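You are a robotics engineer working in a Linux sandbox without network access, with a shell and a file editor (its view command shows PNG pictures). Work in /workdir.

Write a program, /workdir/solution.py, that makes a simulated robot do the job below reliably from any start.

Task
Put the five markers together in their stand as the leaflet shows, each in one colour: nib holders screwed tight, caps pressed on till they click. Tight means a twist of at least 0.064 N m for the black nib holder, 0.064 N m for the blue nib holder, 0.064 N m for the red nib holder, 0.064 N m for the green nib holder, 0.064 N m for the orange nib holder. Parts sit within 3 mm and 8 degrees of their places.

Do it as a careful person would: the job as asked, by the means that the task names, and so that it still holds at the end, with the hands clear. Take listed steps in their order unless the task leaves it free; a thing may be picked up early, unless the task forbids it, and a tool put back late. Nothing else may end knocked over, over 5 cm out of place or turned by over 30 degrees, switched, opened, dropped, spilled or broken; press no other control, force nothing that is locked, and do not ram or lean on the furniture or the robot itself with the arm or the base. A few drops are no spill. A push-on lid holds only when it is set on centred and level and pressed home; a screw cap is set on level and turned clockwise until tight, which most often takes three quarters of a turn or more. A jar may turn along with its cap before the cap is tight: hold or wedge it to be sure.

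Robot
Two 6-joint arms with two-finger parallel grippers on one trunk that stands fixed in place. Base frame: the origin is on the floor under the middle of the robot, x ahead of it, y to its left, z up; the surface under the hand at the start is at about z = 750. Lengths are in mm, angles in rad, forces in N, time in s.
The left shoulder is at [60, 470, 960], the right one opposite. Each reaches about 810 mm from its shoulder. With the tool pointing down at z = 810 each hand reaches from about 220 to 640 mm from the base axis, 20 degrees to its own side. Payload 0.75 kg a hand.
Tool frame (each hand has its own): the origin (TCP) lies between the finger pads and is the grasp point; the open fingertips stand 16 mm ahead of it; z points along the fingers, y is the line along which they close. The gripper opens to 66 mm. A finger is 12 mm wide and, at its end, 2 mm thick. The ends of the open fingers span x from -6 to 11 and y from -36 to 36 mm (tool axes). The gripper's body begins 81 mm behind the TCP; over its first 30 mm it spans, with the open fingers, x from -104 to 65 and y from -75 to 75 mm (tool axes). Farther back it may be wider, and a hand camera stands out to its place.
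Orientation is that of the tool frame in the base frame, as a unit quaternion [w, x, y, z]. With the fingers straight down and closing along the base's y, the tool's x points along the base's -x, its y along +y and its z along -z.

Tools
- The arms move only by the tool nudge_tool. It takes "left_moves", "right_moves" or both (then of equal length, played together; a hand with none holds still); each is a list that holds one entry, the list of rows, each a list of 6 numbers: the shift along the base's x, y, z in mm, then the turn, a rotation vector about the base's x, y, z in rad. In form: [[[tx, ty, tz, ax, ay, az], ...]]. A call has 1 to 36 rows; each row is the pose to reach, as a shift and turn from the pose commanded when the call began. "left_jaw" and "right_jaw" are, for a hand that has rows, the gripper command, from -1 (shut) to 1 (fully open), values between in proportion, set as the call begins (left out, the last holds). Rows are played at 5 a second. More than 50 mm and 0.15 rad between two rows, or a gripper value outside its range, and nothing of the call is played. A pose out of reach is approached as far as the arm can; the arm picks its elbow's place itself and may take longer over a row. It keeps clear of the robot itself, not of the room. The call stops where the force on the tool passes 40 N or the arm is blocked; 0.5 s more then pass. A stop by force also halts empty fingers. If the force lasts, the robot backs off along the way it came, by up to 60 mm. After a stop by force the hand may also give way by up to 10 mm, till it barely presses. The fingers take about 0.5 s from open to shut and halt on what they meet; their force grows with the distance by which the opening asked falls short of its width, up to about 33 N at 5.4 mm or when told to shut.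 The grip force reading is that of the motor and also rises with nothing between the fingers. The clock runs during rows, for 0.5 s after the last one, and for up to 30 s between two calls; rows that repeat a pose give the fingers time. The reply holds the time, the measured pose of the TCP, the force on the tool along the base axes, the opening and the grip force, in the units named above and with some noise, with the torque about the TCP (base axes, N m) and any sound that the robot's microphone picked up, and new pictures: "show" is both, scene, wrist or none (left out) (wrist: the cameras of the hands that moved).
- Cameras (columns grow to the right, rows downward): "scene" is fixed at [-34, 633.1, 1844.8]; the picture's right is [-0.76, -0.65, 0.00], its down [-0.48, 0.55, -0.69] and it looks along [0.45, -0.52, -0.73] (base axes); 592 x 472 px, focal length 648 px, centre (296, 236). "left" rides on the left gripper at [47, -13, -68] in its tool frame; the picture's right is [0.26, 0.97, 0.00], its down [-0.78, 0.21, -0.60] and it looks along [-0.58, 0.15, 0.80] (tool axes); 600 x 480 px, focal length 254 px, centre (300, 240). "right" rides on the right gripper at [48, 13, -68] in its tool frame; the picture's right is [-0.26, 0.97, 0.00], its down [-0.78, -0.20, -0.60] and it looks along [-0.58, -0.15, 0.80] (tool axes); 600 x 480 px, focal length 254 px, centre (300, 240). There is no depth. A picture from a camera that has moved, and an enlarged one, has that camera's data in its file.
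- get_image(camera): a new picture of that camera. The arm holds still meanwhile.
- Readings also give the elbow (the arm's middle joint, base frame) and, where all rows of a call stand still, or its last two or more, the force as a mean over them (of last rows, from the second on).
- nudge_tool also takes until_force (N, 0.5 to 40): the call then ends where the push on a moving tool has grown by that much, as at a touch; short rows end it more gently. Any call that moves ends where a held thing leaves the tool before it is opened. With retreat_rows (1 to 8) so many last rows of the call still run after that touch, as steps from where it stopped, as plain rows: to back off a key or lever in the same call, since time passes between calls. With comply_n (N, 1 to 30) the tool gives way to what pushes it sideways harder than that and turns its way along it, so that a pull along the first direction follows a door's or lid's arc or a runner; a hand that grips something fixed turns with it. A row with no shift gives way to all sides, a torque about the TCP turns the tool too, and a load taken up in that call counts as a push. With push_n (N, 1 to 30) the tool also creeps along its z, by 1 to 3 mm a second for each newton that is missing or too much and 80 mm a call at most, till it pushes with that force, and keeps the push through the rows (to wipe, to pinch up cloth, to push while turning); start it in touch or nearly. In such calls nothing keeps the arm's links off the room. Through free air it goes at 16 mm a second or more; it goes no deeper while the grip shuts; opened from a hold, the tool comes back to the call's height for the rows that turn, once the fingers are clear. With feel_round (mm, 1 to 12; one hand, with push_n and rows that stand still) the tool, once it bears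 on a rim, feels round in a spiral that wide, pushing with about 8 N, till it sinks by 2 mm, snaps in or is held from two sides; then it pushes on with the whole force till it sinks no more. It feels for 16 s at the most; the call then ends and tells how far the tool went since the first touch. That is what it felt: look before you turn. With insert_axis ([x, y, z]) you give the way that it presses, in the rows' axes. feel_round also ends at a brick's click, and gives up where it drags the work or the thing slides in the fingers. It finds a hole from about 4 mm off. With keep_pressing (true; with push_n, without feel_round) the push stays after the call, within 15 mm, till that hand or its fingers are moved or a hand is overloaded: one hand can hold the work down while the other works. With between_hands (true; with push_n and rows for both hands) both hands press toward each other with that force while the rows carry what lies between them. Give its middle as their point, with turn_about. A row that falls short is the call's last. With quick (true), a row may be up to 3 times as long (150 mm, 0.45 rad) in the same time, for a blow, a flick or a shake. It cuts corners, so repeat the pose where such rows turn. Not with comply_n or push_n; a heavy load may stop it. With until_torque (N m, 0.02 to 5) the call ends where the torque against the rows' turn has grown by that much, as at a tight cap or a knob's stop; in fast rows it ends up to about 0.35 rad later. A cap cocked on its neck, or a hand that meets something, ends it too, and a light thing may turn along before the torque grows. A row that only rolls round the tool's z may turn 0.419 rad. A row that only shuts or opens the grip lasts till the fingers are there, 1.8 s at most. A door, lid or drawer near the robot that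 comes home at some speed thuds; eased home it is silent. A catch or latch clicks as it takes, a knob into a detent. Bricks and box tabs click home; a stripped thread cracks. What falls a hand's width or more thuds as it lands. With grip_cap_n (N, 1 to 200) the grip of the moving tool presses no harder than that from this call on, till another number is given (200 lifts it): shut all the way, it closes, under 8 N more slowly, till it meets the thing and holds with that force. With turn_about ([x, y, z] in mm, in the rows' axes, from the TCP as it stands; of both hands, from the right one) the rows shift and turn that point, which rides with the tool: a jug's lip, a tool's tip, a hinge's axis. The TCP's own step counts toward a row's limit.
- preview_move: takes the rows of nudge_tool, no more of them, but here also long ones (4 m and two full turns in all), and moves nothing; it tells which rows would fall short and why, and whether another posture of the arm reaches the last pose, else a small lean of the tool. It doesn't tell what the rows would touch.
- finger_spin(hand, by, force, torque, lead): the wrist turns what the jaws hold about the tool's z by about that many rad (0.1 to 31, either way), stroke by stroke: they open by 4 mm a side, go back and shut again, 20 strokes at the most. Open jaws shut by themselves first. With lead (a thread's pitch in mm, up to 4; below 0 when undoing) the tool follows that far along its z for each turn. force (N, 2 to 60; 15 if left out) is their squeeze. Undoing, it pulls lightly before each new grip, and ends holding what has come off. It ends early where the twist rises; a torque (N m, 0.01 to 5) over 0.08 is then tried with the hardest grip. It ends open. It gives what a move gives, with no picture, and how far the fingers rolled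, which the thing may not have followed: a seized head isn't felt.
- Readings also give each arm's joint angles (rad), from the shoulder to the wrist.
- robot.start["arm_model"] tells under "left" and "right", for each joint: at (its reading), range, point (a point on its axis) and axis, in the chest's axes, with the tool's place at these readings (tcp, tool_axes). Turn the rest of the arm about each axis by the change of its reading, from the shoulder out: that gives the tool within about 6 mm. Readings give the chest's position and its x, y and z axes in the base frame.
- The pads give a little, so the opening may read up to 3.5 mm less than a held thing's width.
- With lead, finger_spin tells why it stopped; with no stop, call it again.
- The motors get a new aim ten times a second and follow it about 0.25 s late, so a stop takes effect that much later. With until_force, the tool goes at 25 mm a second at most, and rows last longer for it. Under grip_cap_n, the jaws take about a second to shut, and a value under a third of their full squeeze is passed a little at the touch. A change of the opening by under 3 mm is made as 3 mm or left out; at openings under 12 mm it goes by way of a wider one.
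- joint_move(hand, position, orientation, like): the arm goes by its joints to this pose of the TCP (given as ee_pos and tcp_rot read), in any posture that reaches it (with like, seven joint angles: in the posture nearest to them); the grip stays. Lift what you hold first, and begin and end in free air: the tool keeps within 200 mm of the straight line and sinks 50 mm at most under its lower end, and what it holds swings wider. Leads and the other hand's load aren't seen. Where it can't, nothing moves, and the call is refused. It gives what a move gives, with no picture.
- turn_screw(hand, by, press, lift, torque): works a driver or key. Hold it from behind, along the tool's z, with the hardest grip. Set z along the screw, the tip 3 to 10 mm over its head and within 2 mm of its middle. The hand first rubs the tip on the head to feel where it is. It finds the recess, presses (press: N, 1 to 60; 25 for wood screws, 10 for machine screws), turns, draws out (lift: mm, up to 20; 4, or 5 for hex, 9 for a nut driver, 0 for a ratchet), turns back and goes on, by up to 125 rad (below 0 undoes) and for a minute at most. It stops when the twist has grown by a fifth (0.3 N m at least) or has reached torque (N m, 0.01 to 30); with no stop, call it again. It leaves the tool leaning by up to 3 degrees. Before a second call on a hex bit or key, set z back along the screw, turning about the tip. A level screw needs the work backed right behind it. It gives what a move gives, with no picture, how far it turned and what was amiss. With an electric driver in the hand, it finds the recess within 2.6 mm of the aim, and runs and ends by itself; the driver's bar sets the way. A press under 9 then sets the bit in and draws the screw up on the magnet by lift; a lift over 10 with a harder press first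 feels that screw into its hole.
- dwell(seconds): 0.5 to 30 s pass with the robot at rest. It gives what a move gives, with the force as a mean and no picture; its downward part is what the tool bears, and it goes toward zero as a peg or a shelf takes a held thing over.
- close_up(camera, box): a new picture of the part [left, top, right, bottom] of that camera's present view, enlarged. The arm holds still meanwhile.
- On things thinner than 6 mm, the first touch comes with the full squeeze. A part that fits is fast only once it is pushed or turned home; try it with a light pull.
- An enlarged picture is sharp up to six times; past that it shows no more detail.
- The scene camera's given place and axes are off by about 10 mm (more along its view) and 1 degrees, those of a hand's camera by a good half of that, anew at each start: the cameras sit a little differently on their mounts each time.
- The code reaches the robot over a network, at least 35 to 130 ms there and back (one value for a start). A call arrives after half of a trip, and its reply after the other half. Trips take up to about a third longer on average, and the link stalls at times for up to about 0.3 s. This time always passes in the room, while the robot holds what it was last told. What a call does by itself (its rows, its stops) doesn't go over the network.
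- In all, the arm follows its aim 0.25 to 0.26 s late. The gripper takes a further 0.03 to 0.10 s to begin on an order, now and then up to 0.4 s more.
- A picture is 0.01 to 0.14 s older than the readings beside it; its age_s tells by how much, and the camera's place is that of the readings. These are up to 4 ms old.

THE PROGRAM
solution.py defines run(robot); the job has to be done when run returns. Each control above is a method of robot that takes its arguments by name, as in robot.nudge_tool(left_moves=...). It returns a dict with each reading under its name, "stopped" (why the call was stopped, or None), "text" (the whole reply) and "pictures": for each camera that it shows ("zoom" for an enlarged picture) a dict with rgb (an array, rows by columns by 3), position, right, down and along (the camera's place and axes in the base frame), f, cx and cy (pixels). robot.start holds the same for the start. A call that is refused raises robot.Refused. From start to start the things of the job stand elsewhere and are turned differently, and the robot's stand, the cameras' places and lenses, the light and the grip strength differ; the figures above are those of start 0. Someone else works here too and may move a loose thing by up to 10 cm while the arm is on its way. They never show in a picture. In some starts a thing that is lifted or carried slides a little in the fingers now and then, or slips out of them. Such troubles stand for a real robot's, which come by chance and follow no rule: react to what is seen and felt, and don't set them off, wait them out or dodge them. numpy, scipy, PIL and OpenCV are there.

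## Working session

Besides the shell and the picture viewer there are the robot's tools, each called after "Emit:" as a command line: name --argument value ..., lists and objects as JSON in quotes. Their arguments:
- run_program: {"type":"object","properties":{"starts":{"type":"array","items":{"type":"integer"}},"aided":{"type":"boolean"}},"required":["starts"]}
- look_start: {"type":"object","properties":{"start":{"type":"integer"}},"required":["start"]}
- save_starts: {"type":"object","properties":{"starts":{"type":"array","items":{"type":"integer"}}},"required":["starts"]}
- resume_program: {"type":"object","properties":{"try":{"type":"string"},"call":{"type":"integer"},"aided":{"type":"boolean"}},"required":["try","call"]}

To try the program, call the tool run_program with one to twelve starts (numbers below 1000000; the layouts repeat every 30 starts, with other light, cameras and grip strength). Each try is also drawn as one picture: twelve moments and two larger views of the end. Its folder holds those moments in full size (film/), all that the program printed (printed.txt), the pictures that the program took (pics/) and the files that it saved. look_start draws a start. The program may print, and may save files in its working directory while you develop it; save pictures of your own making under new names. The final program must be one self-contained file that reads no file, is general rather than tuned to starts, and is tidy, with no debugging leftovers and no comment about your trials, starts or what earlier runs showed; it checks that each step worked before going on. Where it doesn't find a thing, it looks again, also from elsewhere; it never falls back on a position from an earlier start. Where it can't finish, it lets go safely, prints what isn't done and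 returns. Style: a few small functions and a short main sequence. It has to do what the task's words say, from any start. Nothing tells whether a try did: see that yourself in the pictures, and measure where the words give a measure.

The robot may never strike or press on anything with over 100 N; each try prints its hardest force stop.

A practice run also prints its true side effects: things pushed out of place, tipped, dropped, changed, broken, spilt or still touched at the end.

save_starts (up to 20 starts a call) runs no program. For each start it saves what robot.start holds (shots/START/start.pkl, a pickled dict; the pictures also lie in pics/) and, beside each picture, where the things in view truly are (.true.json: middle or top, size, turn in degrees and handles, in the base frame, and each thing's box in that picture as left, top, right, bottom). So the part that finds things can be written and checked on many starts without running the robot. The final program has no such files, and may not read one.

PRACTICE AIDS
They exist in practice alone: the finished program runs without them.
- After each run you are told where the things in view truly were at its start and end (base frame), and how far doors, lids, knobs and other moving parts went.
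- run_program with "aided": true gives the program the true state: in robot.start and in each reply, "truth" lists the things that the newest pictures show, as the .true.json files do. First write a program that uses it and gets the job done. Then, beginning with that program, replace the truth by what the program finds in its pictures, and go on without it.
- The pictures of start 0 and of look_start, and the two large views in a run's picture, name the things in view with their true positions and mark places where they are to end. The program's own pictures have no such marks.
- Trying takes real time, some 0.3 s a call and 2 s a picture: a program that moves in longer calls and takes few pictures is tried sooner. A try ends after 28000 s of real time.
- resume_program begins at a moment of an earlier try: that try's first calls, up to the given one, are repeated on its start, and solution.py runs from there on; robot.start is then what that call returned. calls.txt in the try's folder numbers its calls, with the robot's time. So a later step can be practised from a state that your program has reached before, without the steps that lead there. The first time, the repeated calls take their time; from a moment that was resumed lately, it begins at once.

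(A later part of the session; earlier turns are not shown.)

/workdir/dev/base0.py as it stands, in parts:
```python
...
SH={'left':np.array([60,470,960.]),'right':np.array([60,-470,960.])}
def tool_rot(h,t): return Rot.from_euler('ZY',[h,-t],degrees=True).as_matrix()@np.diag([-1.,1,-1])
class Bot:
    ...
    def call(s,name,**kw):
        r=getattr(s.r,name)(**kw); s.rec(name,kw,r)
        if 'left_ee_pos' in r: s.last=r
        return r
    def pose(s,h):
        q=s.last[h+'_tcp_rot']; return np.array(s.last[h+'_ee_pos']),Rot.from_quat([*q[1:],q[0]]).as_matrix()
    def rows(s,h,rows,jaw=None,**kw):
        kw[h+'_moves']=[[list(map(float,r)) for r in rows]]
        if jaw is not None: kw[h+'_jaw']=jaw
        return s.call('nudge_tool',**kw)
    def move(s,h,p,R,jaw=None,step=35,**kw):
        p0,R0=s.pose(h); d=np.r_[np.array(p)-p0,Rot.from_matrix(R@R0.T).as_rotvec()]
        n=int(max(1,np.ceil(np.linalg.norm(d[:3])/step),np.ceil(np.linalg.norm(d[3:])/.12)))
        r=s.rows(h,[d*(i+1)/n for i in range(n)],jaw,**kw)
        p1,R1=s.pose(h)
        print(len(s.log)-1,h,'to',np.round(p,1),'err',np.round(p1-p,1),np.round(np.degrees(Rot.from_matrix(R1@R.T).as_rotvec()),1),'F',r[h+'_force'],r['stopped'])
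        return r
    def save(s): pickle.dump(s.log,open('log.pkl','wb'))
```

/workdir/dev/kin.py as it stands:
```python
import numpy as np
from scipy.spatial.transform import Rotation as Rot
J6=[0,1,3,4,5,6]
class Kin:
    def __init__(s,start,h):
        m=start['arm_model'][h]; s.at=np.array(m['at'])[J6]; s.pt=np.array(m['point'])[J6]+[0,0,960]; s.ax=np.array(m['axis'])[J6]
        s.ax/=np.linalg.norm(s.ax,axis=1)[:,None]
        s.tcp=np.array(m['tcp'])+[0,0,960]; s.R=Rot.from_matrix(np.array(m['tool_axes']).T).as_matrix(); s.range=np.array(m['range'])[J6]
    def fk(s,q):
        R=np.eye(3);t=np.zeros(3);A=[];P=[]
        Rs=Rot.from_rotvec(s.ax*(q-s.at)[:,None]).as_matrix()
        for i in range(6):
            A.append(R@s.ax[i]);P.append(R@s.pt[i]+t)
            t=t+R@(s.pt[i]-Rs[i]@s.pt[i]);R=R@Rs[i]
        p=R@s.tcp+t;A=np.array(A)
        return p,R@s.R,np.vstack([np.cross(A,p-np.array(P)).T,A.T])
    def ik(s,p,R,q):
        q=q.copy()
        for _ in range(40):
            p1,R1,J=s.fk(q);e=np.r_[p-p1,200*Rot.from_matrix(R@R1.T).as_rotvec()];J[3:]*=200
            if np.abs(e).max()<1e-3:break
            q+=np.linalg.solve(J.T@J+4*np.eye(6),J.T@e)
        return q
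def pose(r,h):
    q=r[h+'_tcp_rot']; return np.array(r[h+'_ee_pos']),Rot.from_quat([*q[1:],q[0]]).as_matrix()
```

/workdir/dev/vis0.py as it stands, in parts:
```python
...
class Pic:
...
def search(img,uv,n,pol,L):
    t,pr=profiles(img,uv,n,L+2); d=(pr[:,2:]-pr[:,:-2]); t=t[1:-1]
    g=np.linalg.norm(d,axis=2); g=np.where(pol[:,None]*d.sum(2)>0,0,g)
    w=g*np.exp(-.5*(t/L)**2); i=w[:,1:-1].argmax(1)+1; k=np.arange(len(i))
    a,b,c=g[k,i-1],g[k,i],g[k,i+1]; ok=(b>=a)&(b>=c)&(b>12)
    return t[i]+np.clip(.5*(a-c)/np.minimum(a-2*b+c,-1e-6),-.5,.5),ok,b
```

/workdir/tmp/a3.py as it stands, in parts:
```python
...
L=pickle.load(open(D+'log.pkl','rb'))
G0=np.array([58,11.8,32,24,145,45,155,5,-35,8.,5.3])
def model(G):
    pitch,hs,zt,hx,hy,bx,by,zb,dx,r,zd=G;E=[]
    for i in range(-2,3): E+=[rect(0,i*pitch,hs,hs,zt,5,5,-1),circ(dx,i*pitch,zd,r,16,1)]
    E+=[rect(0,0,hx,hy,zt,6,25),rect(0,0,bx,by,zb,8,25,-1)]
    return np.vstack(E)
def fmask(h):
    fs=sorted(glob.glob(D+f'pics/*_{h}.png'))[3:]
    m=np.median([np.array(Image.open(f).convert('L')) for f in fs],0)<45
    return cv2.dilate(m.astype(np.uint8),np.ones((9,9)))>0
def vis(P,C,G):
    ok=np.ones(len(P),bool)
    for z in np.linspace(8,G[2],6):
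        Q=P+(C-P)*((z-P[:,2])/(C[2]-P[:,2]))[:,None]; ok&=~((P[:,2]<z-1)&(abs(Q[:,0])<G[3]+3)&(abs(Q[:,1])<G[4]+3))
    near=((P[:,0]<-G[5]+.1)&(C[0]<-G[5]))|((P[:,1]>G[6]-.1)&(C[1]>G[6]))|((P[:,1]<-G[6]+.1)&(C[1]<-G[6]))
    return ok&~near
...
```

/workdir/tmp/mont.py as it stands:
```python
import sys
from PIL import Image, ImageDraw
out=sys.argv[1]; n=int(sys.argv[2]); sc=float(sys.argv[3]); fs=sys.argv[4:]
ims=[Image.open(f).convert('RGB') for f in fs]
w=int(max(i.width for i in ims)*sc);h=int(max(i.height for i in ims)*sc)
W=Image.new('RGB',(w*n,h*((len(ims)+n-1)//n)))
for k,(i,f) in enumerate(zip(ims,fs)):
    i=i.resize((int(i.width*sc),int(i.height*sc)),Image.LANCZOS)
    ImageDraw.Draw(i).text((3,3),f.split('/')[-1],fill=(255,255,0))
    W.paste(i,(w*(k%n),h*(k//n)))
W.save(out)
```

View /workdir/tmp/m.png

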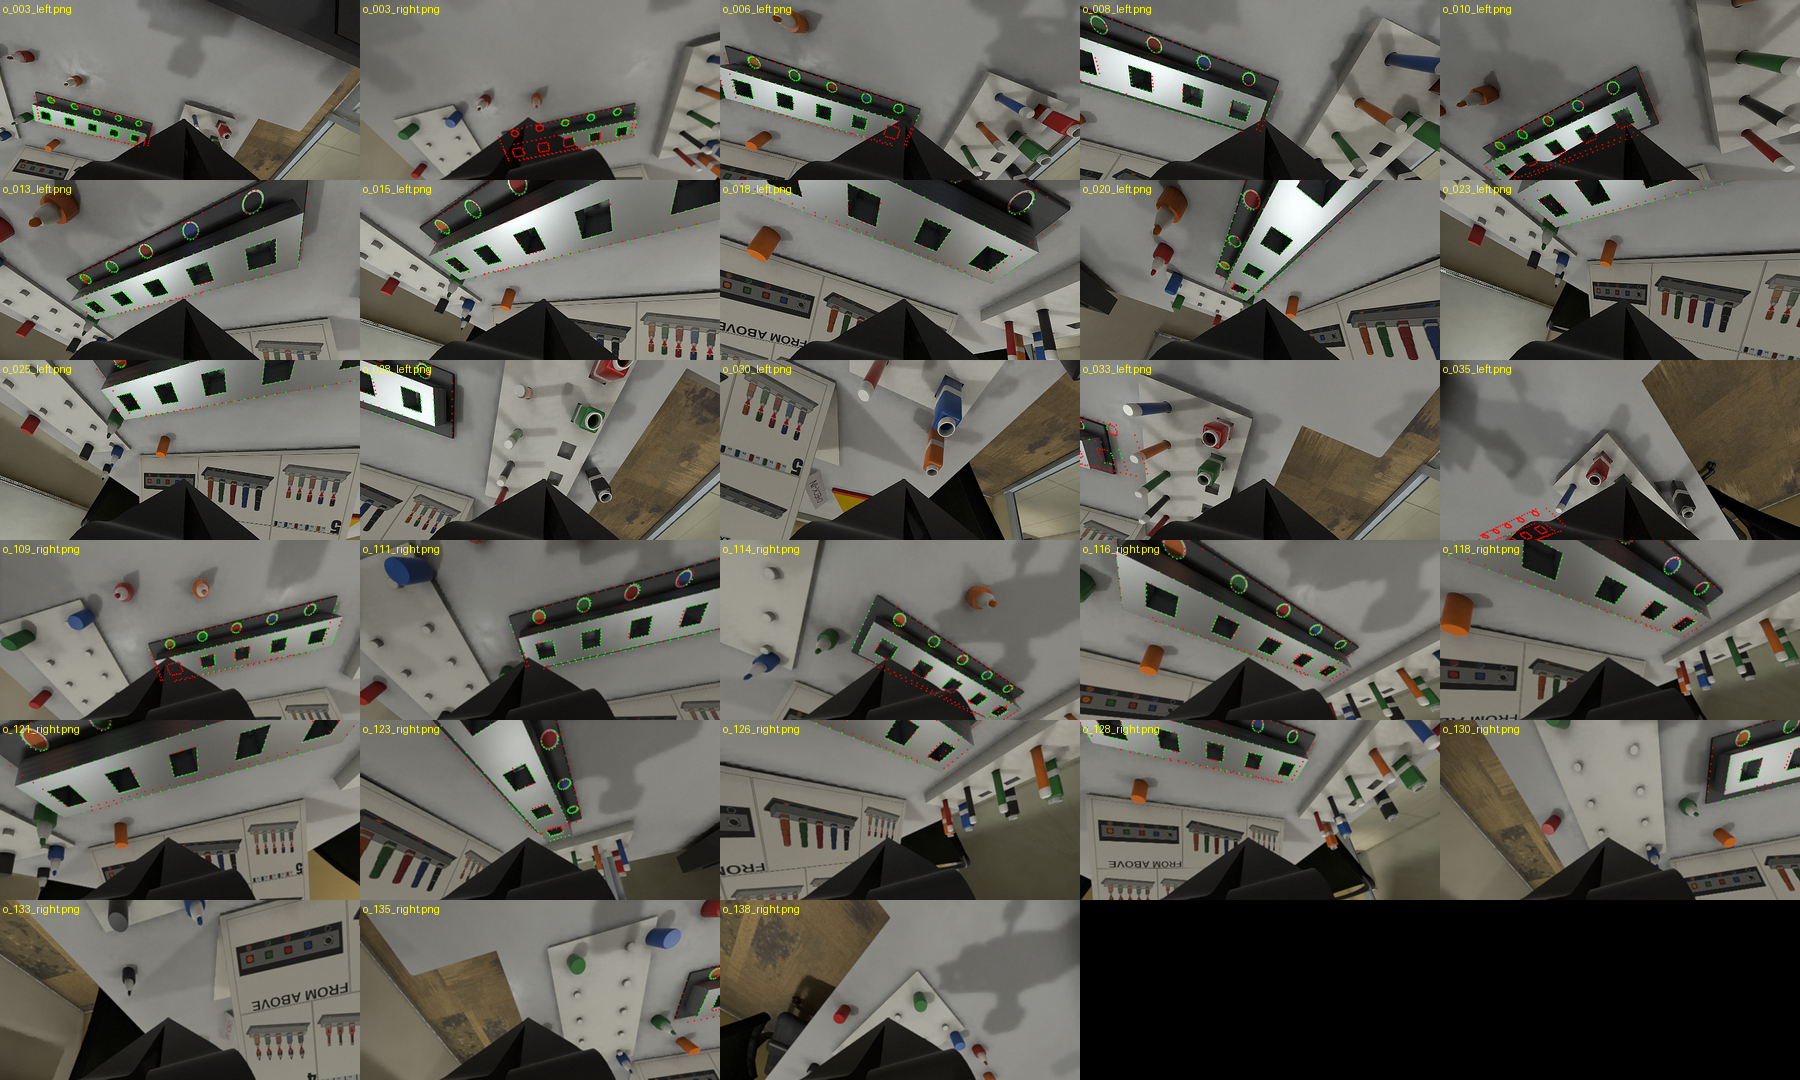

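```bash
cd /workdir; cat > tmp/a4.py <<'E'
src=open('tmp/a3.py').read().split('out=[]')[0]; exec(src)
from scipy.sparse import lil_matrix
V=[v for v in pickle.load(open('tmp/pnp.pkl','rb')) if v['ok'].sum()>100]
MM={h:fmask(h) for h in ('left','right')}
for v in V: v['p']=Pic(v['f']); v['img']=cv2.GaussianBlur(v['p'].rgb.astype(np.float32),(0,0),.7)
def proj(v,x,P,I):
    I=I[:4] if v['h']=='left' else I[4:]
    Q=(P-v['p0']-x[:3])@(v['R0']@Rot.from_rotvec(x[3:]/57.3).as_matrix());u=Q[:,:2]/Q[:,2:]
    return u*(1+I[1]*.01*np.minimum((u*u).sum(1,keepdims=True),4))*(254.3+I[0])+[300,240]+I[2:4]
z=np.r_[G0[1:],np.zeros(8),np.concatenate([v['x'] for v in V])]
def un(z): return np.r_[58,z[:10]],z[10:18],z[18:].reshape(-1,6)
for it,LL in enumerate((5,4,3,3,2,2,2)):
    G,I,X=un(z);E=model(G)
    for v,x in zip(V,X):
        uv=proj(v,x,E[:,:3],I);t=proj(v,x,E[:,:3]+.1*E[:,3:6],I)-uv;t/=np.linalg.norm(t,axis=1)[:,None];n=np.c_[-t[:,1],t[:,0]]
        d,ok,_=search(v['img'],uv,n,E[:,6],LL);ui=np.clip(uv.astype(int),0,[599,479])
        ok&=vis(E[:,:3],v['p0']+x[:3],G)&(uv>4).all(1)&(uv<[596,476]).all(1)&~MM[v['h']][ui[:,1],ui[:,0]]&((E[:,:3]-v['p0'])@v['R0'][:,2]>15)
        v.update(ok=ok,n=n,tg=uv+d[:,None]*n)
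    def res(z):
        G,I,X=un(z);E=model(G)
        return np.concatenate([((proj(v,x,E[v['ok'],:3],I)-v['tg'][v['ok']])*v['n'][v['ok']]).sum(1) for v,x in zip(V,X)]+[I*float(sys.argv[1])])
    for k in range(4):
        r=res(z);J=np.array([(res(z+1e-3*e)-r)/1e-3 for e in np.eye(len(z))]).T;w=1/(1+(r/(.25*LL))**2);w[-8:]=1
        z=z-np.linalg.solve(J.T@(J*w[:,None]),J.T@(w*r))
    print(np.median(abs(res(z))).round(3),un(z)[0],un(z)[1])
G,I,X=un(z)
C=np.linalg.inv(J.T@(J*w[:,None]));print(np.sqrt(np.diag(C))[:18]*.3)
for v,x in zip(V,X): v['x']=x;print(v['f'][-13:],x[:3],v['R0']@x[3:],np.array(v['l'][v['h']+'_joint angles'])[J6]);v.pop('p');v.pop('img')
pickle.dump(V,open('tmp/pnp2.pkl','wb'))
E
python3 tmp/a4.py .1
```

```text
0.21 [   58.      11.41 34219.84    23.79   144.78    44.81   154.85 34189.33   -34.06     8.77 34190.7 ] [ 2.32 -0.23 -0.37  1.33 -0.3  -0.22 -0.52  1.3 ]Traceback (most recent call last):
  File "/workdir/tmp/a4.py", line 24, in <module>
    z=z-np.linalg.solve(J.T@(J*w[:,None]),J.T@(w*r))
        ~~~~~~~~~~~~~~~^^^^^^^^^^^^^^^^^^^^^^^^^^^^^
    r = gufunc(a, b, signature=signature)
    raise LinAlgError("Singular matrix")
numpy.linalg.LinAlgError: Singular matrix
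```

```bash
cd /workdir; sed -i 's/+\[I\*float(sys.argv\[1\])\])/+[(G[7:8]-5)*10,I*float(sys.argv[1])])/; s/w\[-8:\]=1/w[-9:]=1/' tmp/a4.py; python3 tmp/a4.py .1 | head -8 | tail -2; python3 tmp/a4.py 100 | tail -19
```

```text
0.14 [ 58.    11.4   35.82  23.81 144.77  44.92 155.04   5.   -33.93   8.89   6.54] [ 1.5  -0.16 -0.41 -0.33 -0.11 -0.2  -0.34 -0.02]
[0.01 0.11 0.02 0.04 0.06 0.08 0.03 0.04 0.01 0.12 0.48 0.05 0.27 0.34 0.52 0.05 0.3  0.4 ]
[0.01 0.11 0.02 0.04 0.06 0.08 0.03 0.03 0.01 0.11 0.   0.   0.   0.   0.   0.   0.   0.  ]
/003_left.png [ 2.17  5.09 -2.54] [-1.1   2.41  2.42] [0.87 0.09 1.34 0.   1.73 0.87]
/006_left.png [3.45 2.97 1.01] [-1.11  2.58  3.3 ] [0.79 0.63 1.01 0.   1.5  0.78]
/008_left.png [3.74 2.32 1.08] [-1.5   2.43  3.63] [0.68 0.73 0.99 0.   1.42 0.68]
/010_left.png [ 0.98  4.27 -0.26] [-2.08  2.51  3.55] [ 0.68  0.73  0.98  0.    1.43 -0.12]
/013_left.png [ 2.55  3.57 -1.04] [-2.12  3.31  4.13] [ 0.77  0.67  1.21  0.01  0.91 -0.01]
/015_left.png [ 4.43  4.33 -1.96] [-2.5   3.56  4.21] [ 0.79  0.66  1.31 -0.01  0.56  0.01]
/018_left.png [ 8.16  5.24 -3.17] [-1.94  2.67  4.69] [ 0.94  0.81  1.04 -0.59  0.99  1.18]
/020_left.png [ 2.    4.4  -0.33] [-2.94  3.95  3.19] [ 0.66  0.76  1.12  0.53  0.86 -1.  ]
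/025_left.png [ 5.29  4.89 -3.41] [-2.42  3.39  4.1 ] [ 0.9   0.58  1.27 -0.27  0.64  0.41]
003_right.png [-2.28  6.04  0.82] [ 2.1  -0.74  1.24] [0.97 0.6  0.89 0.   1.67 0.97]
109_right.png [-6.74  7.45  0.56] [ 1.5  -1.83  1.06] [0.78 0.62 1.02 0.01 1.5  0.78]
111_right.png [-6.13  7.77  1.41] [ 1.19 -1.8   1.  ] [ 0.68  0.73  0.99 -0.    1.42  0.68]
114_right.png [-9.74  5.24  0.14] [ 1.26 -2.06  0.96] [ 0.68  0.73  0.98  0.01  1.43 -0.12]
116_right.png [-8.92  5.83  1.93] [ 1.07 -1.77  0.86] [ 0.77  0.67  1.22  0.01  0.91 -0.01]
118_right.png [-9.16  5.47  2.29] [ 1.08 -1.97  0.85] [ 0.79  0.66  1.31 -0.01  0.56  0.01]
121_right.png [-8.46  9.85  2.19] [ 0.82 -0.74  1.74] [ 0.94  0.81  1.03 -0.59  1.    1.18]
123_right.png [-9.05  0.83  1.33] [ 0.7  -2.36 -0.25] [ 0.66  0.76  1.12  0.54  0.86 -1.01]
128_right.png [-10.23   7.5    2.96] [ 1.19 -1.65  1.32] [ 0.95  0.6   1.03 -0.24  1.03  0.5 ]
```

```bash
cd /workdir; cat > tmp/a5.py <<'E'
src=open('tmp/a3.py').read().split('out=[]')[0]; exec(src)
V=pickle.load(open('tmp/pnp2.pkl','rb'))
for h in ('left','right'):
    K=Kin(L[0],h);W=[v for v in V if v['h']==h];Y=np.concatenate([v['R0']@v['x'][3:] for v in W]);P=np.concatenate([v['x'][:3] for v in W])
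    F=[K.fk(np.array(v['l'][h+'_joint angles'])[J6]) for v in W]
    blocks={'base':np.vstack([np.eye(3) for f in F]),'tool':np.vstack([f[1] for f in F]),'joint':np.vstack([f[2][3:] for f in F]),'yaw':np.vstack([np.eye(3)[:,2:] for f in F])}
    for c in (('base',),('base','tool'),('joint',),('joint','tool'),('joint','base'),('joint','base','tool')):
        A=np.hstack([blocks[k] for k in c]);s=np.linalg.solve(A.T@A+.003*np.eye(A.shape[1]),A.T@Y);print(h,c,s,'rms',np.std(Y-A@s).round(2))
        if c==('joint','tool'):print((Y-A@s).reshape(-1,3).T)
    blocks['joint']=np.vstack([f[2][:3]+np.cross(f[2][3:].T,f[1]@[47,0,-68]).T for f in F])/57.3
    for c in (('base',),('base','tool'),('joint','base','tool')):
        A=np.hstack([blocks[k] for k in c]);s=np.linalg.solve(A.T@A+.01*np.eye(A.shape[1]),A.T@P);print(' pos',h,c,s,'rms',np.std(P-A@s).round(2))
E
python3 tmp/a5.py
```

```text
left ('base',) [-1.97  2.98  3.69] rms 0.59
left ('base', 'tool') [-1.78  3.9   2.4  -0.7  -1.12 -1.19] rms 0.39
left ('joint',) [-1.   -0.46 -0.46  3.05  1.78  2.24] rms 0.26
left ('joint', 'tool') [-0.91 -0.08 -0.08  3.43  1.54  1.09 -0.24 -0.72 -1.09] rms 0.12
[[-0.23  0.11  0.04  0.04  0.14 -0.    0.05 -0.01 -0.08]
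 [-0.33 -0.1  -0.06 -0.01  0.18  0.13  0.27 -0.02 -0.07]
 [-0.19 -0.01  0.04 -0.04  0.04  0.02  0.12  0.01  0.01]]
left ('joint', 'base') [-0.12  0.53  0.53  4.34  1.69  2.79 -0.34 -2.35  0.12] rms 0.2
left ('joint', 'base', 'tool') [-0.49 -0.47 -0.47  3.7   1.59  1.05  0.82  0.39  0.49 -0.12 -0.83 -1.05] rms 0.11
 pos left ('base',) [ 3.64  4.12 -1.18] rms 1.58
 pos left ('base', 'tool') [ 5.62  6.71  4.35  2.4  -3.2   5.31] rms 1.22
 pos left ('joint', 'base', 'tool') [-0.57 -1.19  0.99  2.66  1.34  1.81 10.23  3.2  -3.56  1.02 -2.2   3.69] rms 0.32
right ('base',) [ 1.21 -1.66  0.98] rms 0.48
right ('base', 'tool') [ 1.73 -1.97  0.34  0.16  0.62 -0.74] rms 0.4
right ('joint',) [-0.27 -0.08 -0.08 -0.01 -2.01 -1.29] rms 0.16
right ('joint', 'tool') [-0.07 -0.15 -0.15  0.02 -2.   -0.56  0.14  0.12 -0.56] rms 0.16
[[ 0.32 -0.   -0.13 -0.01 -0.1   0.06 -0.19 -0.05 -0.  ]
 [ 0.41 -0.32 -0.14 -0.25  0.15  0.09  0.05  0.16 -0.12]
 [ 0.18  0.02 -0.05 -0.07 -0.07  0.08 -0.09 -0.03  0.02]]
right ('joint', 'base') [-0.07 -0.75 -0.75  0.33 -1.91 -1.22 -1.15  0.61 -0.07] rms 0.13
right ('joint', 'base', 'tool') [-0.16 -0.96 -0.96  0.3  -1.91 -0.69 -1.51  1.07 -0.16 -0.06 -0.19 -0.69] rms 0.13
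 pos right ('base',) [-7.85  6.21  1.51] rms 1.98
 pos right ('base', 'tool') [-5.62  2.98 -1.9  -0.42  4.61 -3.59] rms 1.22
 pos right ('joint', 'base', 'tool') [ 0.08 -0.99  0.97 -0.6  -1.89  2.43 -6.12  2.6  -4.74  0.52  2.96 -2.8 ] rms 0.97
```

```bash
cd /workdir; cat > dev/base1.py <<'E'
def rz(a): c,s=np.cos(a),np.sin(a); return np.array([[c,-s,0],[s,c,0],[0,0,1]])
def ry(a): c,s=np.cos(a),np.sin(a); return np.array([[c,0,s],[0,1,0],[-s,0,c]])
UP,FORE,HAND=np.hypot(60,300),300.,199.7
def fk(h,q):
    A=rz(q[0]);B=A@ry(q[1]+q[2]);R=B@rz(q[3])@ry(q[4])@rz(q[5])
    return SH[h]+(A@ry(q[1]))[:,2]*UP+B[:,2]*FORE+R[:,2]*HAND,R
def ik(h,p,R):
    w=p-R[:,2]*HAND-SH[h];d=np.linalg.norm(w)
    if d>UP+FORE: return None
    e=np.arccos((d*d-UP*UP-FORE*FORE)/(2*UP*FORE));s=np.arccos(w[2]/d)-np.arctan2(FORE*np.sin(e),UP+FORE*np.cos(e));a=np.arctan2(w[1],w[0])
    M=(rz(a)@ry(s+e)).T@R
    return np.array([a,s,e,np.arctan2(M[1,2],M[0,2]),np.arccos(M[2,2]),np.arctan2(M[2,1],-M[2,0])])
def jrows(h,q0,qs):
    p0,R0=fk(h,q0)
    return [np.r_[p-p0,Rot.from_matrix(R@R0.T).as_rotvec()] for p,R in (fk(h,q) for q in qs)]
def jmove(b,h,q,**kw):
    q0=ik(h,*b.pose(h));n=int(np.ceil(np.abs(q-q0)@[1.4,1.4,1,.8,.8,.8]/.115))+1;qs=[q0+(q-q0)*i/n for i in range(n+1)]
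    for i in range(0,n,35):
        r=b.rows(h,jrows(h,qs[i],qs[i+1:i+36]+qs[i+1:i+36][-1:]),**(kw if i+35>=n else {}))
    return r
E
cat > dev/e2.py <<'E'
def box_at(pic,P,w):
    d=np.array(P)-pic['position'];z=d@pic['along'];u=d@pic['right']/z*pic['f']+pic['cx'];v=d@pic['down']/z*pic['f']+pic['cy'];s=w*pic['f']/z/2
    return [float(x) for x in (u-s,v-s*.8,u+s,v+s*.8)]
def calib(b,y0):
    rng=np.random.default_rng(1)
    S=np.array([[515+x,y0+y,z] for y in (-116,-58,0,58,116) for x,z in ((0,785),(-34,755))])
    for h,sg in (('left',1),('right',-1)): b.move(h,[300,330*sg,1020],tool_rot(0,0),jaw=-.9)
    for h,sg in (('left',1),('right',-1)):
        c=b.r.start['pictures'][h];q=b.r.start[h+'_tcp_rot'];R0=Rot.from_quat([*q[1:],q[0]]).as_matrix();Rc=R0.T@np.array([c['right'],c['down'],c['along']]).T;pc=R0.T@(c['position']-b.r.start[h+'_ee_pos'])
        Q=[]
        while len(Q)<30:
            p=rng.uniform([300,-100,900],[600,380,1020])*[1,sg,1];R=tool_rot(rng.uniform(-120,30)*sg,rng.uniform(-25,55))@rz(rng.uniform(-1,1));q=ik(h,p,R)
            if q is None or q[2]<.35 or not .35<q[4]<2 or abs(q[3])>2 or abs(q[5])>2.5: continue
            if max((p+R@g)[0] for g in ([-120,0,-110],[0,80,-100],[0,-80,-100]))>690 or min((p+R@g)[2] for g in ([-120,0,-90],[65,80,-80],[65,-80,-80]))<890: continue
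            X=(S-p-R@pc)@R@Rc;uv=X[:,:2]/X[:,2:]*254
            if ((X[:,2]>0)&(abs(uv[:,0])<280)&(uv[:,1]>-225)&(uv[:,1]<-40+abs(uv[:,0])*.35)).sum()<9 or (p+R@pc)[0]>520 or np.linalg.norm(X,axis=1).min()>260: continue
            Q.append(q)
        while Q:
            q0=ik(h,*b.pose(h));i=np.argmin([np.abs(q-q0).sum() for q in Q]);q=Q.pop(i)
            r=jmove(b,h,q,show='wrist')
            if len(Q)%10==0:
                for d in (1,-1):
                    jmove(b,h,q+d*np.array([.05,-.06,.06,.06,.06,.06]));jmove(b,h,q,show='wrist')
        jmove(b,h,ik(h,np.array([300,330*sg,1020]),tool_rot(0,0)))
def photos(b):
    sc=b.r.start['pictures']['scene']
    b.move('left',[300,330,1020],tool_rot(0,0));h='right'
    jmove(b,h,ik(h,np.array([300,-150,900]),tool_rot(0,0)))
    for j in (1,-.33):
        b.rows(h,[[0]*6]*3,jaw=j,show='wrist');b.call('close_up',camera=h,box=[175,120,425,320])
    C=np.array([400,-200,1000.]);v=C-sc['position'];v/=np.linalg.norm(v);z=np.cross(v,[0,0,1]);z/=np.linalg.norm(z);z=z*.7+np.cross(v,z)*.714
    for R in (np.c_[np.cross(v,z),v,z],np.c_[v,np.cross(z,v),z]):
        R=Rot.from_matrix(R).as_matrix();q=ik(h,C+R[:,2]*60,R);print(q)
        jmove(b,h,q,jaw=-.33,show='scene')
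        b.call('close_up',camera='scene',box=box_at(sc,C-R[:,2]*30,340));b.call('close_up',camera='scene',box=box_at(sc,C+R[:,2]*30,170))
    jmove(b,h,ik(h,np.array([400,-200,950]),tool_rot(30,0)))
    q=ik(h,np.array([520,-60,900]),tool_rot(40,35));jmove(b,h,q);q=ik(h,*b.pose(h));qc=q.copy()
    for st,n in [(30,3),(-60,3),(60,1),(-60,1),(60,10),(-60,10)]+[(3,1)]*14+[(0,1)]*2+[(-3,1)]*14+[(0,10)]:
        d=np.array([1,1,-1,1,1,1])*st/1000;r=b.rows(h,jrows(h,qc,[qc+d*(i+1)/n for i in range(n)]));qc+=d
        print(st,n,np.round(1000*(qc-ik(h,*b.pose(h))),1),r[h+'_force'],r[h+'_moment'])
def run(robot):
    np.set_printoptions(suppress=True)
    b=Bot(robot);x=robot.start['left_ee_pos'][0]
    try:
        if abs(x-337.8)<1: photos(b)
        else: calib(b,0)
    finally: b.save();print(time.time()-b.t0)
E
cat dev/base0.py dev/base1.py dev/e2.py > solution.py
```

```text
(no output)
```

Emit:
run_program --starts '[6,5,13]'

```text
start 6: the program ran to its end; ended at 62 s after 51 calls; force stops 0; side effects: none; picture: runs/005_start6/film.png
truly, at the start (base frame, mm): black barrel middle [394.0, -18.0, 794.0], turned -105.0 degrees; black ink cartridge middle [562.0, 160.0, 800.0], turned -90.0 degrees; blue barrel middle [614.0, 240.0, 799.0], turned -90.0 degrees; blue ink cartridge middle [406.0, 160.0, 800.0], turned -90.0 degrees; red barrel middle [406.0, 240.0, 799.0], turned -90.0 degrees; red ink cartridge middle [614.0, 160.0, 800.0], turned -90.0 degrees; green barrel middle [458.0, 240.0, 799.0], turned -90.0 degrees; green ink cartridge middle [510.0, 160.0, 800.0], turned -90.0 degrees; orange barrel middle [477.0, 309.0, 794.0], turned 115.0 degrees; orange ink cartridge middle [458.0, 160.0, 800.0], turned -90.0 degrees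; black nib holder middle [740.0, -492.0, 777.0], turned 153.0 degrees; black marker cap middle [614.0, -440.0, 777.0], turned -90.0 degrees; blue nib holder middle [626.0, -202.0, 777.0], turned -99.0 degrees; blue marker cap middle [518.0, -502.0, 769.0], turned -31.0 degrees; red nib holder middle [406.0, -197.0, 777.0], turned -169.0 degrees; red marker cap middle [564.0, -462.0, 777.0], turned -20.0 degrees
truly, at the end (base frame, mm): black barrel middle [394.0, -18.0, 794.0], turned -105.0 degrees; black ink cartridge middle [562.0, 160.0, 800.0], turned -90.0 degrees; blue barrel middle [614.0, 240.0, 799.0], turned -90.0 degrees; blue ink cartridge middle [406.0, 160.0, 800.0], turned -90.0 degrees; red barrel middle [406.0, 240.0, 799.0], turned -90.0 degrees; red ink cartridge middle [614.0, 160.0, 800.0], turned -90.0 degrees; green barrel middle [458.0, 240.0, 799.0], turned -90.0 degrees; green ink cartridge middle [510.0, 160.0, 800.0], turned -90.0 degrees; orange ink cartridge middle [458.0, 160.0, 800.0], turned -90.0 degrees; black nib holder middle [740.0, -492.0, 777.0], turned 153.0 degrees; black marker cap middle [614.0, -440.0, 777.0], turned -90.0 degrees; blue nib holder middle [626.0, -202.0, 777.0], turned -99.0 degrees; blue marker cap middle [518.0, -502.0, 769.0], turned -31.0 degrees; red nib holder middle [406.0, -197.0, 777.0], turned -169.0 degrees; red marker cap middle [564.0, -462.0, 777.0], turned -20.0 degrees; green nib holder middle [524.0, -303.0, 777.0], turned -83.0 degrees
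6.7   2.7] [15.7, 12.8, -2.4] [-0.13, 0.33, -0.06]
3 1 [  2.3 -26.6   5.9  -4.8  13.7   9.4] [15.0, 12.2, -2.7] [-0.16, 0.35, -0.04]
3 1 [  2.1 -23.6   3.5  -0.7  10.2   5.9] [2.4, 1.7, -5.2] [0.21, -0.34, 0.11]
3 1 [  0.1 -21.4   1.7   8.2  10.3  -2.8] [-2.6, -1.5, -4.3] [0.23, -0.26, 0.03]
3 1 [  1.1 -17.3  -2.9   7.4  11.    0.9] [-2.8, -3.2, -5.0] [0.19, -0.28, 0.06]
3 1 [  3.8 -14.6  -3.1  -1.6  12.3   7. ] [-5.4, -4.4, -3.3] [0.0, -0.17, 0.07]
3 1 [  1.6 -11.1  -3.4   2.9  15.2   2. ] [-3.0, -2.9, -2.1] [0.15, -0.01, -0.03]
3 1 [ 4.1 -7.8  0.5 -0.5  6.6  1.6] [-9.0, -7.8, -1.0] [0.14, -0.32, 0.05]
3 1 [ 1.3 -5.4 -1.2  4.4  9.3 -0.5] [-5.9, -6.9, 0.0] [0.13, 0.01, -0.06]
3 1 [ 3.8 -2.2 -1.9 -0.9  8.3  1. ] [-12.7, -9.6, -0.9] [0.14, -0.34, 0.05]
3 1 [ 2.8  0.4 -4.4 -1.5 13.   5. ] [-8.2, -8.8, 1.8] [0.08, 0.05, -0.01]
3 1 [ 3.2  1.3 -5.7 -2.3 14.   3.4] [-11.0, -9.0, 1.4] [-0.18, 0.0, 0.03]
3 1 [ 3.6  1.1 -4.6 -3.3 11.   5.7] [-12.2, -11.5, -0.7] [0.15, -0.28, 0.06]
3 1 [ 1.6  1.4 -4.8  5.1 11.7 -2.6] [-9.6, -9.8, 0.0] [0.14, -0.03, -0.02]
3 1 [ 2.4 -0.4 -1.2  9.1  9.  -5. ] [-11.6, -12.4, -0.5] [0.17, -0.34, 0.04]
0 1 [ 2.2 -0.3 -1.2  6.1  9.6 -3.2] [-7.3, -7.5, -1.2] [0.1, -0.18, 0.05]
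0 1 [ 2.2 -0.3 -1.2  6.1  9.6 -3.2] [-8.0, -6.9, 0.6] [0.1, -0.18, 0.02]
-3 1 [-0.9 -4.   3.7  6.3  4.7 -8.5] [-3.0, -2.0, 2.6] [-0.28, 0.22, 0.06]
-3 1 [-2.8 -7.2  6.9  2.1  5.9 -4.2] [1.2, 1.7, 1.6] [-0.18, 0.32, -0.06]
-3 1 [-1.3 -9.9  9.1  3.4  3.4 -8.3] [4.9, 4.7, 2.3] [-0.35, 0.16, 0.05]
-3 1 [ -3.9 -13.2  12.7   4.5   3.3 -10.9] [7.1, 5.7, 2.2] [-0.1, 0.3, -0.04]
-3 1 [ -4.3 -16.4  10.8   2.    6.9  -9.1] [8.2, 7.8, 0.8] [-0.11, 0.32, -0.08]
-3 1 [ -1.9 -18.1  10.8  -3.2   6.6  -3.3] [8.0, 7.2, -1.0] [-0.02, 0.15, -0.07]
-3 1 [ -3.3 -21.2  12.1  -2.3   8.8  -6.6] [10.9, 9.0, 0.5] [-0.21, 0.23, -0.03]
-3 1 [ -3.1 -24.3  14.1  -2.    7.1  -6.6] [4.0, 4.9, -2.6] [0.23, -0.26, 0.01]
-3 1 [ -2.7 -27.9  11.7   6.9   8.5  -9.8] [15.4, 12.8, -2.7] [-0.14, 0.29, -0.02]
-3 1 [ -4.6 -29.8  12.5   2.9   8.2  -9.1] [14.2, 12.2, -3.3] [-0.12, 0.11, -0.03]
-3 1 [ -1.3 -31.6  15.4  -3.8   3.7  -3.2] [9.0, 7.7, -5.3] [0.24, -0.18, -0.03]
-3 1 [ -3.7 -29.5   9.4  -1.5  11.8  -4. ] [12.5, 11.1, -4.2] [0.1, 0.06, -0.05]
-3 1 [ -0.9 -31.2  11.   -5.9   8.1   2.4] [12.4, 12.8, -4.6] [-0.05, -0.09, 0.01]
-3 1 [ -3.4 -30.5  11.5  -0.7   7.7   3.7] [12.0, 10.4, -4.1] [0.14, 0.07, -0.03]
0 10 [ -3.8 -29.7  12.    3.    5.6   0.8] [10.5, 9.1, -4.8] [0.08, 0.02, -0.03]
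41.584206104278564

start 5: the program ran to its end; ended at 270 s after 91 calls; force stops 0; side effects: none; picture: runs/005_start5/film.png
truly, at the start (base frame, mm): black barrel middle [537.0, 406.0, 794.0], turned 40.0 degrees; black ink cartridge middle [562.0, 260.0, 800.0], turned -90.0 degrees; blue barrel middle [614.0, 340.0, 799.0], turned -90.0 degrees; blue ink cartridge middle [406.0, 260.0, 800.0], turned -90.0 degrees; red barrel middle [406.0, 340.0, 799.0], turned -90.0 degrees; red ink cartridge middle [614.0, 260.0, 800.0], turned -90.0 degrees; green barrel middle [458.0, 340.0, 799.0], turned -90.0 degrees; green ink cartridge middle [510.0, 260.0, 800.0], turned -90.0 degrees; orange barrel middle [682.0, 361.0, 794.0], turned 91.0 degrees; orange ink cartridge middle [458.0, 260.0, 800.0], turned -90.0 degrees; black nib holder middle [714.0, -380.0, 777.0], turned 180.0 degrees; black marker cap middle [614.0, -340.0, 777.0], turned -90.0 degrees; blue nib holder middle [630.0, -254.0, 785.0], turned -134.0 degrees; blue marker cap middle [403.0, -227.0, 777.0], turned -8.0 degrees; red nib holder middle [387.0, -155.0, 777.0], turned 36.0 degrees; red marker cap middle [525.0, -416.0, 769.0], turned -126.0 degrees
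truly, at the end (base frame, mm): black barrel middle [537.0, 406.0, 794.0], turned 40.0 degrees; black ink cartridge middle [562.0, 260.0, 800.0], turned -90.0 degrees; blue barrel middle [614.0, 340.0, 799.0], turned -90.0 degrees; blue ink cartridge middle [406.0, 260.0, 800.0], turned -90.0 degrees; red barrel middle [406.0, 340.0, 799.0], turned -90.0 degrees; red ink cartridge middle [614.0, 260.0, 800.0], turned -90.0 degrees; green barrel middle [458.0, 340.0, 799.0], turned -90.0 degrees; green ink cartridge middle [510.0, 260.0, 800.0], turned -90.0 degrees; orange barrel middle [682.0, 361.0, 794.0], turned 91.0 degrees; orange ink cartridge middle [458.0, 260.0, 800.0], turned -90.0 degrees; black nib holder middle [714.0, -380.0, 777.0], turned 180.0 degrees; black marker cap middle [614.0, -340.0, 777.0], turned -90.0 degrees; blue nib holder middle [630.0, -254.0, 785.0], turned -134.0 degrees; blue marker cap middle [403.0, -227.0, 777.0], turned -8.0 degrees; red nib holder middle [387.0, -155.0, 777.0], turned 36.0 degrees; red marker cap middle [525.0, -416.0, 769.0], turned -126.0 degrees
1 left to [ 300  330 1020] err [ 0.1 -1.   2.4] [0.1 0.5 0.1] F [9.2, -5.1, 3.2] None
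2 right to [ 300 -330 1020] err [2.  2.6 5.9] [ 0.8 -0.1 -0.1] F [8.4, 5.0, 2.8] None
238.71354389190674

start 13: the program ran to its end; ended at 274 s after 91 calls; force stops 0; side effects: none; picture: runs/005_start13/film.png
truly, at the start (base frame, mm): black barrel middle [736.0, 320.0, 794.0], turned -82.0 degrees; black ink cartridge middle [562.0, 260.0, 800.0], turned -90.0 degrees; blue barrel middle [614.0, 340.0, 799.0], turned -90.0 degrees; blue ink cartridge middle [406.0, 260.0, 800.0], turned -90.0 degrees; red barrel middle [406.0, 340.0, 799.0], turned -90.0 degrees; red ink cartridge middle [614.0, 260.0, 800.0], turned -90.0 degrees; green barrel middle [458.0, 340.0, 799.0], turned -90.0 degrees; green ink cartridge middle [510.0, 260.0, 800.0], turned -90.0 degrees; orange barrel middle [609.0, 161.0, 794.0], turned -99.0 degrees; orange ink cartridge middle [458.0, 260.0, 800.0], turned -90.0 degrees; black nib holder middle [391.0, -6.0, 777.0], turned 58.0 degrees; black marker cap middle [614.0, -340.0, 777.0], turned -90.0 degrees; blue nib holder middle [384.0, -402.0, 777.0], turned -142.0 degrees; blue marker cap middle [415.0, -76.0, 769.0], turned -112.0 degrees; red nib holder middle [407.0, -166.0, 777.0], turned -16.0 degrees; red marker cap middle [518.0, -413.0, 769.0], turned 146.0 degrees
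truly, at the end (base frame, mm): black barrel middle [736.0, 320.0, 794.0], turned -82.0 degrees; black ink cartridge middle [562.0, 260.0, 800.0], turned -90.0 degrees; blue barrel middle [614.0, 340.0, 799.0], turned -90.0 degrees; blue ink cartridge middle [406.0, 260.0, 800.0], turned -90.0 degrees; red barrel middle [406.0, 340.0, 799.0], turned -90.0 degrees; red ink cartridge middle [614.0, 260.0, 800.0], turned -90.0 degrees; green barrel middle [458.0, 340.0, 799.0], turned -90.0 degrees; green ink cartridge middle [510.0, 260.0, 800.0], turned -90.0 degrees; orange barrel middle [609.0, 161.0, 794.0], turned -99.0 degrees; orange ink cartridge middle [458.0, 260.0, 800.0], turned -90.0 degrees; black nib holder middle [391.0, -6.0, 777.0], turned 58.0 degrees; black marker cap middle [614.0, -340.0, 777.0], turned -90.0 degrees; blue nib holder middle [384.0, -402.0, 777.0], turned -142.0 degrees; blue marker cap middle [415.0, -76.0, 769.0], turned -112.0 degrees; red nib holder middle [407.0, -166.0, 777.0], turned -16.0 degrees; red marker cap middle [518.0, -413.0, 769.0], turned 146.0 degrees
1 left to [ 300  330 1020] err [ 0.5 -0.1  2.4] [-0.1  0.2  0.2] F [8.6, -4.4, 3.0] None
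2 right to [ 300 -330 1020] err [2.3 1.7 3.6] [ 0.2 -0.2 -0.1] F [8.0, 5.0, 3.0] None
237.03165888786316
```

```bash
cd /workdir; cat runs/005_start6/printed.txt | head -30; ls runs/005_start6/pics | grep png | tr '\n' ' '
```

```text
1 left to [ 300  330 1020] err [ 2.6 -0.9  3.4] [-0.2  0.2  0.2] F [8.8, -5.2, 1.7] None
[ 0.93272182  0.59046673  1.44102726 -0.94532811  1.43943567  1.24145676]
[ 0.93272182  0.59046673  1.44102726 -0.94532811  1.43943567  2.81225309]
30 3 [ -1.4   3.6  -7.6  12.8  15.5 -12.1] [-10.3, -10.5, 0.4] [0.28, -0.21, -0.02]
-60 3 [  0.5 -33.5  19.4  -6.2  -0.4   2.2] [14.9, 12.2, -3.6] [-0.15, 0.35, -0.1]
60 1 [-6.6  0.2 -2.2 14.3 12.7 -5. ] [-12.9, -9.9, 0.5] [0.03, -0.27, 0.02]
-60 1 [  4.3 -39.4  28.2  -8.2  -3.4   2.8] [16.0, 12.2, -2.4] [-0.06, 0.34, -0.03]
60 10 [ 2.   1.4 -5.3  1.5 14.5  5.3] [-12.3, -11.4, -0.5] [0.11, -0.32, 0.05]
-60 10 [ -1.1 -30.1  12.   -9.6   6.7   2.7] [15.7, 12.8, -2.4] [-0.13, 0.33, -0.06]
3 1 [  2.3 -26.6   5.9  -4.8  13.7   9.4] [15.0, 12.2, -2.7] [-0.16, 0.35, -0.04]
3 1 [  2.1 -23.6   3.5  -0.7  10.2   5.9] [2.4, 1.7, -5.2] [0.21, -0.34, 0.11]
3 1 [  0.1 -21.4   1.7   8.2  10.3  -2.8] [-2.6, -1.5, -4.3] [0.23, -0.26, 0.03]
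3 1 [  1.1 -17.3  -2.9   7.4  11.    0.9] [-2.8, -3.2, -5.0] [0.19, -0.28, 0.06]
3 1 [  3.8 -14.6  -3.1  -1.6  12.3   7. ] [-5.4, -4.4, -3.3] [0.0, -0.17, 0.07]
3 1 [  1.6 -11.1  -3.4   2.9  15.2   2. ] [-3.0, -2.9, -2.1] [0.15, -0.01, -0.03]
3 1 [ 4.1 -7.8  0.5 -0.5  6.6  1.6] [-9.0, -7.8, -1.0] [0.14, -0.32, 0.05]
3 1 [ 1.3 -5.4 -1.2  4.4  9.3 -0.5] [-5.9, -6.9, 0.0] [0.13, 0.01, -0.06]
3 1 [ 3.8 -2.2 -1.9 -0.9  8.3  1. ] [-12.7, -9.6, -0.9] [0.14, -0.34, 0.05]
3 1 [ 2.8  0.4 -4.4 -1.5 13.   5. ] [-8.2, -8.8, 1.8] [0.08, 0.05, -0.01]
3 1 [ 3.2  1.3 -5.7 -2.3 14.   3.4] [-11.0, -9.0, 1.4] [-0.18, 0.0, 0.03]
3 1 [ 3.6  1.1 -4.6 -3.3 11.   5.7] [-12.2, -11.5, -0.7] [0.15, -0.28, 0.06]
3 1 [ 1.6  1.4 -4.8  5.1 11.7 -2.6] [-9.6, -9.8, 0.0] [0.14, -0.03, -0.02]
3 1 [ 2.4 -0.4 -1.2  9.1  9.  -5. ] [-11.6, -12.4, -0.5] [0.17, -0.34, 0.04]
0 1 [ 2.2 -0.3 -1.2  6.1  9.6 -3.2] [-7.3, -7.5, -1.2] [0.1, -0.18, 0.05]
0 1 [ 2.2 -0.3 -1.2  6.1  9.6 -3.2] [-8.0, -6.9, 0.6] [0.1, -0.18, 0.02]
-3 1 [-0.9 -4.   3.7  6.3  4.7 -8.5] [-3.0, -2.0, 2.6] [-0.28, 0.22, 0.06]
-3 1 [-2.8 -7.2  6.9  2.1  5.9 -4.2] [1.2, 1.7, 1.6] [-0.18, 0.32, -0.06]
-3 1 [-1.3 -9.9  9.1  3.4  3.4 -8.3] [4.9, 4.7, 2.3] [-0.35, 0.16, 0.05]
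-3 1 [ -3.9 -13.2  12.7   4.5   3.3 -10.9] [7.1, 5.7, 2.2] [-0.1, 0.3, -0.04]
-3 1 [ -4.3 -16.4  10.8   2.    6.9  -9.1] [8.2, 7.8, 0.8] [-0.11, 0.32, -0.08]
000_left.png 000_right.png 000_scene.png 004_right.png 005_zoom.png 006_right.png 007_zoom.png 008_scene.png 009_zoom.png 010_zoom.png 011_scene.png 012_zoom.png 013_zoom.png 
```

```bash
cd /workdir; cat > tmp/a6.py <<'E'
exec(open('dev/base0.py').read()+open('dev/base1.py').read())
import sys; sys.path.insert(0,'dev')
from kin import pose,J6
np.set_printoptions(suppress=True,linewidth=200,precision=1)
L=pickle.load(open('runs/005_start6/log.pkl','rb'));h='right'
for a,b in list(zip(L[:-1],L[1:]))[20:36]:
    d=np.array(b['call'][1]['right_moves'][0][-1]);(p,R),(p1,R1)=pose(a,h),pose(b,h)
    print(d[:3],d[3:]*1e3,'got',p1-p,Rot.from_matrix(R1@R.T).as_rotvec()*1e3,(np.array(b[h+'_joint angles'])-a[h+'_joint angles'])[J6]*1e3,1e3*(ik(h,p1,R1)-np.array(b[h+'_joint angles'])[J6]))
E
python3 tmp/a6.py; d=runs/005_start6/pics; python3 tmp/mont.py tmp/m.png 3 1 $d/005_zoom.png $d/009_zoom.png $d/010_zoom.png $d/007_zoom.png $d/012_zoom.png $d/013_zoom.png; python3 -c "
from PIL import Image; import numpy as np
a=np.array(Image.open('tmp/m.png'))/255.; Image.fromarray((a**.55*255).astype('uint8')).save('tmp/m.png')"
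```

```text
[-1.2  1.8 -1. ] [ 1.6  5.2 -0.6] got [ 0.1 -0.4 -0.5] [-2.1 -3.4  3.4] [ 0.  0.  2. -5. -3.  0.] [  -1.5  194.8 -195.2    3.1   -0.8   -3.7]
[-1.2  1.8 -1. ] [ 1.6  5.2 -0.6] got [-1.8  0.8 -0.5] [-1.6  6.1 -1.9] [1. 0. 0. 0. 5. 2.] [   0.7  194.7 -195.8    2.     0.7    0.8]
[-1.2  1.7 -1. ] [ 1.6  5.2 -0.6] got [-1.7  1.8 -0.3] [-0.3  2.6 -2.3] [ 6. -2.  0.  0.  4.  7.] [  -0.3  197.5 -197.1   -3.8   -0.4    5.5]
[-1.3  1.7 -1. ] [ 1.5  5.2 -0.6] got [-1.6  0.7 -0.3] [0.4 4.2 1. ] [1. 0. 0. 0. 3. 5.] [   0.7  196.5 -195.4   -0.    -1.1   -0.2]
[-1.3  1.7 -1. ] [ 1.5  5.2 -0.6] got [-0.6  1.4  0.7] [ 7.4  5.4 -1.7] [ 2.  0. -2.  9.  0. -1.] [  -1.   196.7 -196.2    2.9    0.7   -2.3]
[-1.3  1.7 -1. ] [ 1.5  5.2 -0.6] got [-1.4  2.8  1.4] [ 4.8 -0.3 -0.8] [ 5.  0. -5.  0.  4.  7.] [  -0.8  196.2 -193.9    1.5   -3.3   -1.2]
[-1.3  1.7 -1. ] [ 1.5  5.2 -0.6] got [-0.6  0.7  1.5] [ 3.   8.5 -4.9] [ 0.  0. -5.  7. 10.  1.] [  -0.3  196.  -195.9    0.9   -1.6    1.1]
[-1.3  1.7 -1. ] [ 1.5  5.2 -0.6] got [-2.   2.7  0.1] [1.2 0.4 2.4] [ 6.  0. -2.  0.  2.  6.] [  -0.5  196.6 -195.1   -1.1   -3.3    0.2]
[-1.3  1.7 -1. ] [ 1.4  5.2 -0.6] got [-0.8  0.9  0.6] [ 5.6  6.7 -3.8] [ 0.  0. -4.  8.  1.  0.] [   0.   196.3 -193.4   -0.7   -0.3    1.7]
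[-1.3  1.7 -1. ] [ 1.4  5.2 -0.6] got [-1.6  2.4  0.1] [3.2 0.5 3.6] [5. 2. 0. 0. 0. 3.] [  -1.   194.8 -193.9    2.8   -2.1   -2.3]
[-1.3  1.7 -1. ] [ 1.4  5.2 -0.6] got [-1.3  1.5 -0.8] [ 3.2  5.9 -2.6] [2. 2. 0. 6. 0. 4.] [  -0.4  194.8 -195.6    0.7   -0.1   -1.7]
[-1.3  1.7 -1. ] [ 1.4  5.2 -0.6] got [-1.4  1.5 -1.1] [-0.4  6.6  0.6] [ 3.  3. -5.  1.  7.  1.] [  -0.8  195.1 -194.8    3.7   -1.1   -2. ]
[-1.3  1.7 -1. ] [ 1.3  5.2 -0.6] got [-1.5  2.  -0.8] [-0.3  2.6 -2.2] [ 4.  2. -2.  0.  2.  7.] [   0.2  195.7 -195.5   -1.8   -0.8    2.3]
[-1.4  1.7 -1. ] [ 1.3  5.3 -0.5] got [-0.4  1.3 -1. ] [-0.9  4.4 -2. ] [ 1.  5. -8.  0.  9.  4.] [   1.4  195.5 -194.1   -2.7   -4.     3.7]
[0. 0. 0.] [0. 0. 0.] got [-0.2  0.4  0.1] [1.8 0.6 0.6] [2. 0. 0. 0. 0. 0.] [  -0.4  195.5 -194.1    0.3   -4.7    1.9]
[0. 0. 0.] [0. 0. 0.] got [0. 0. 0.] [0. 0. 0.] [0. 0. 0. 0. 0. 0.] [  -0.4  195.5 -194.1    0.3   -4.7    1.9]
```

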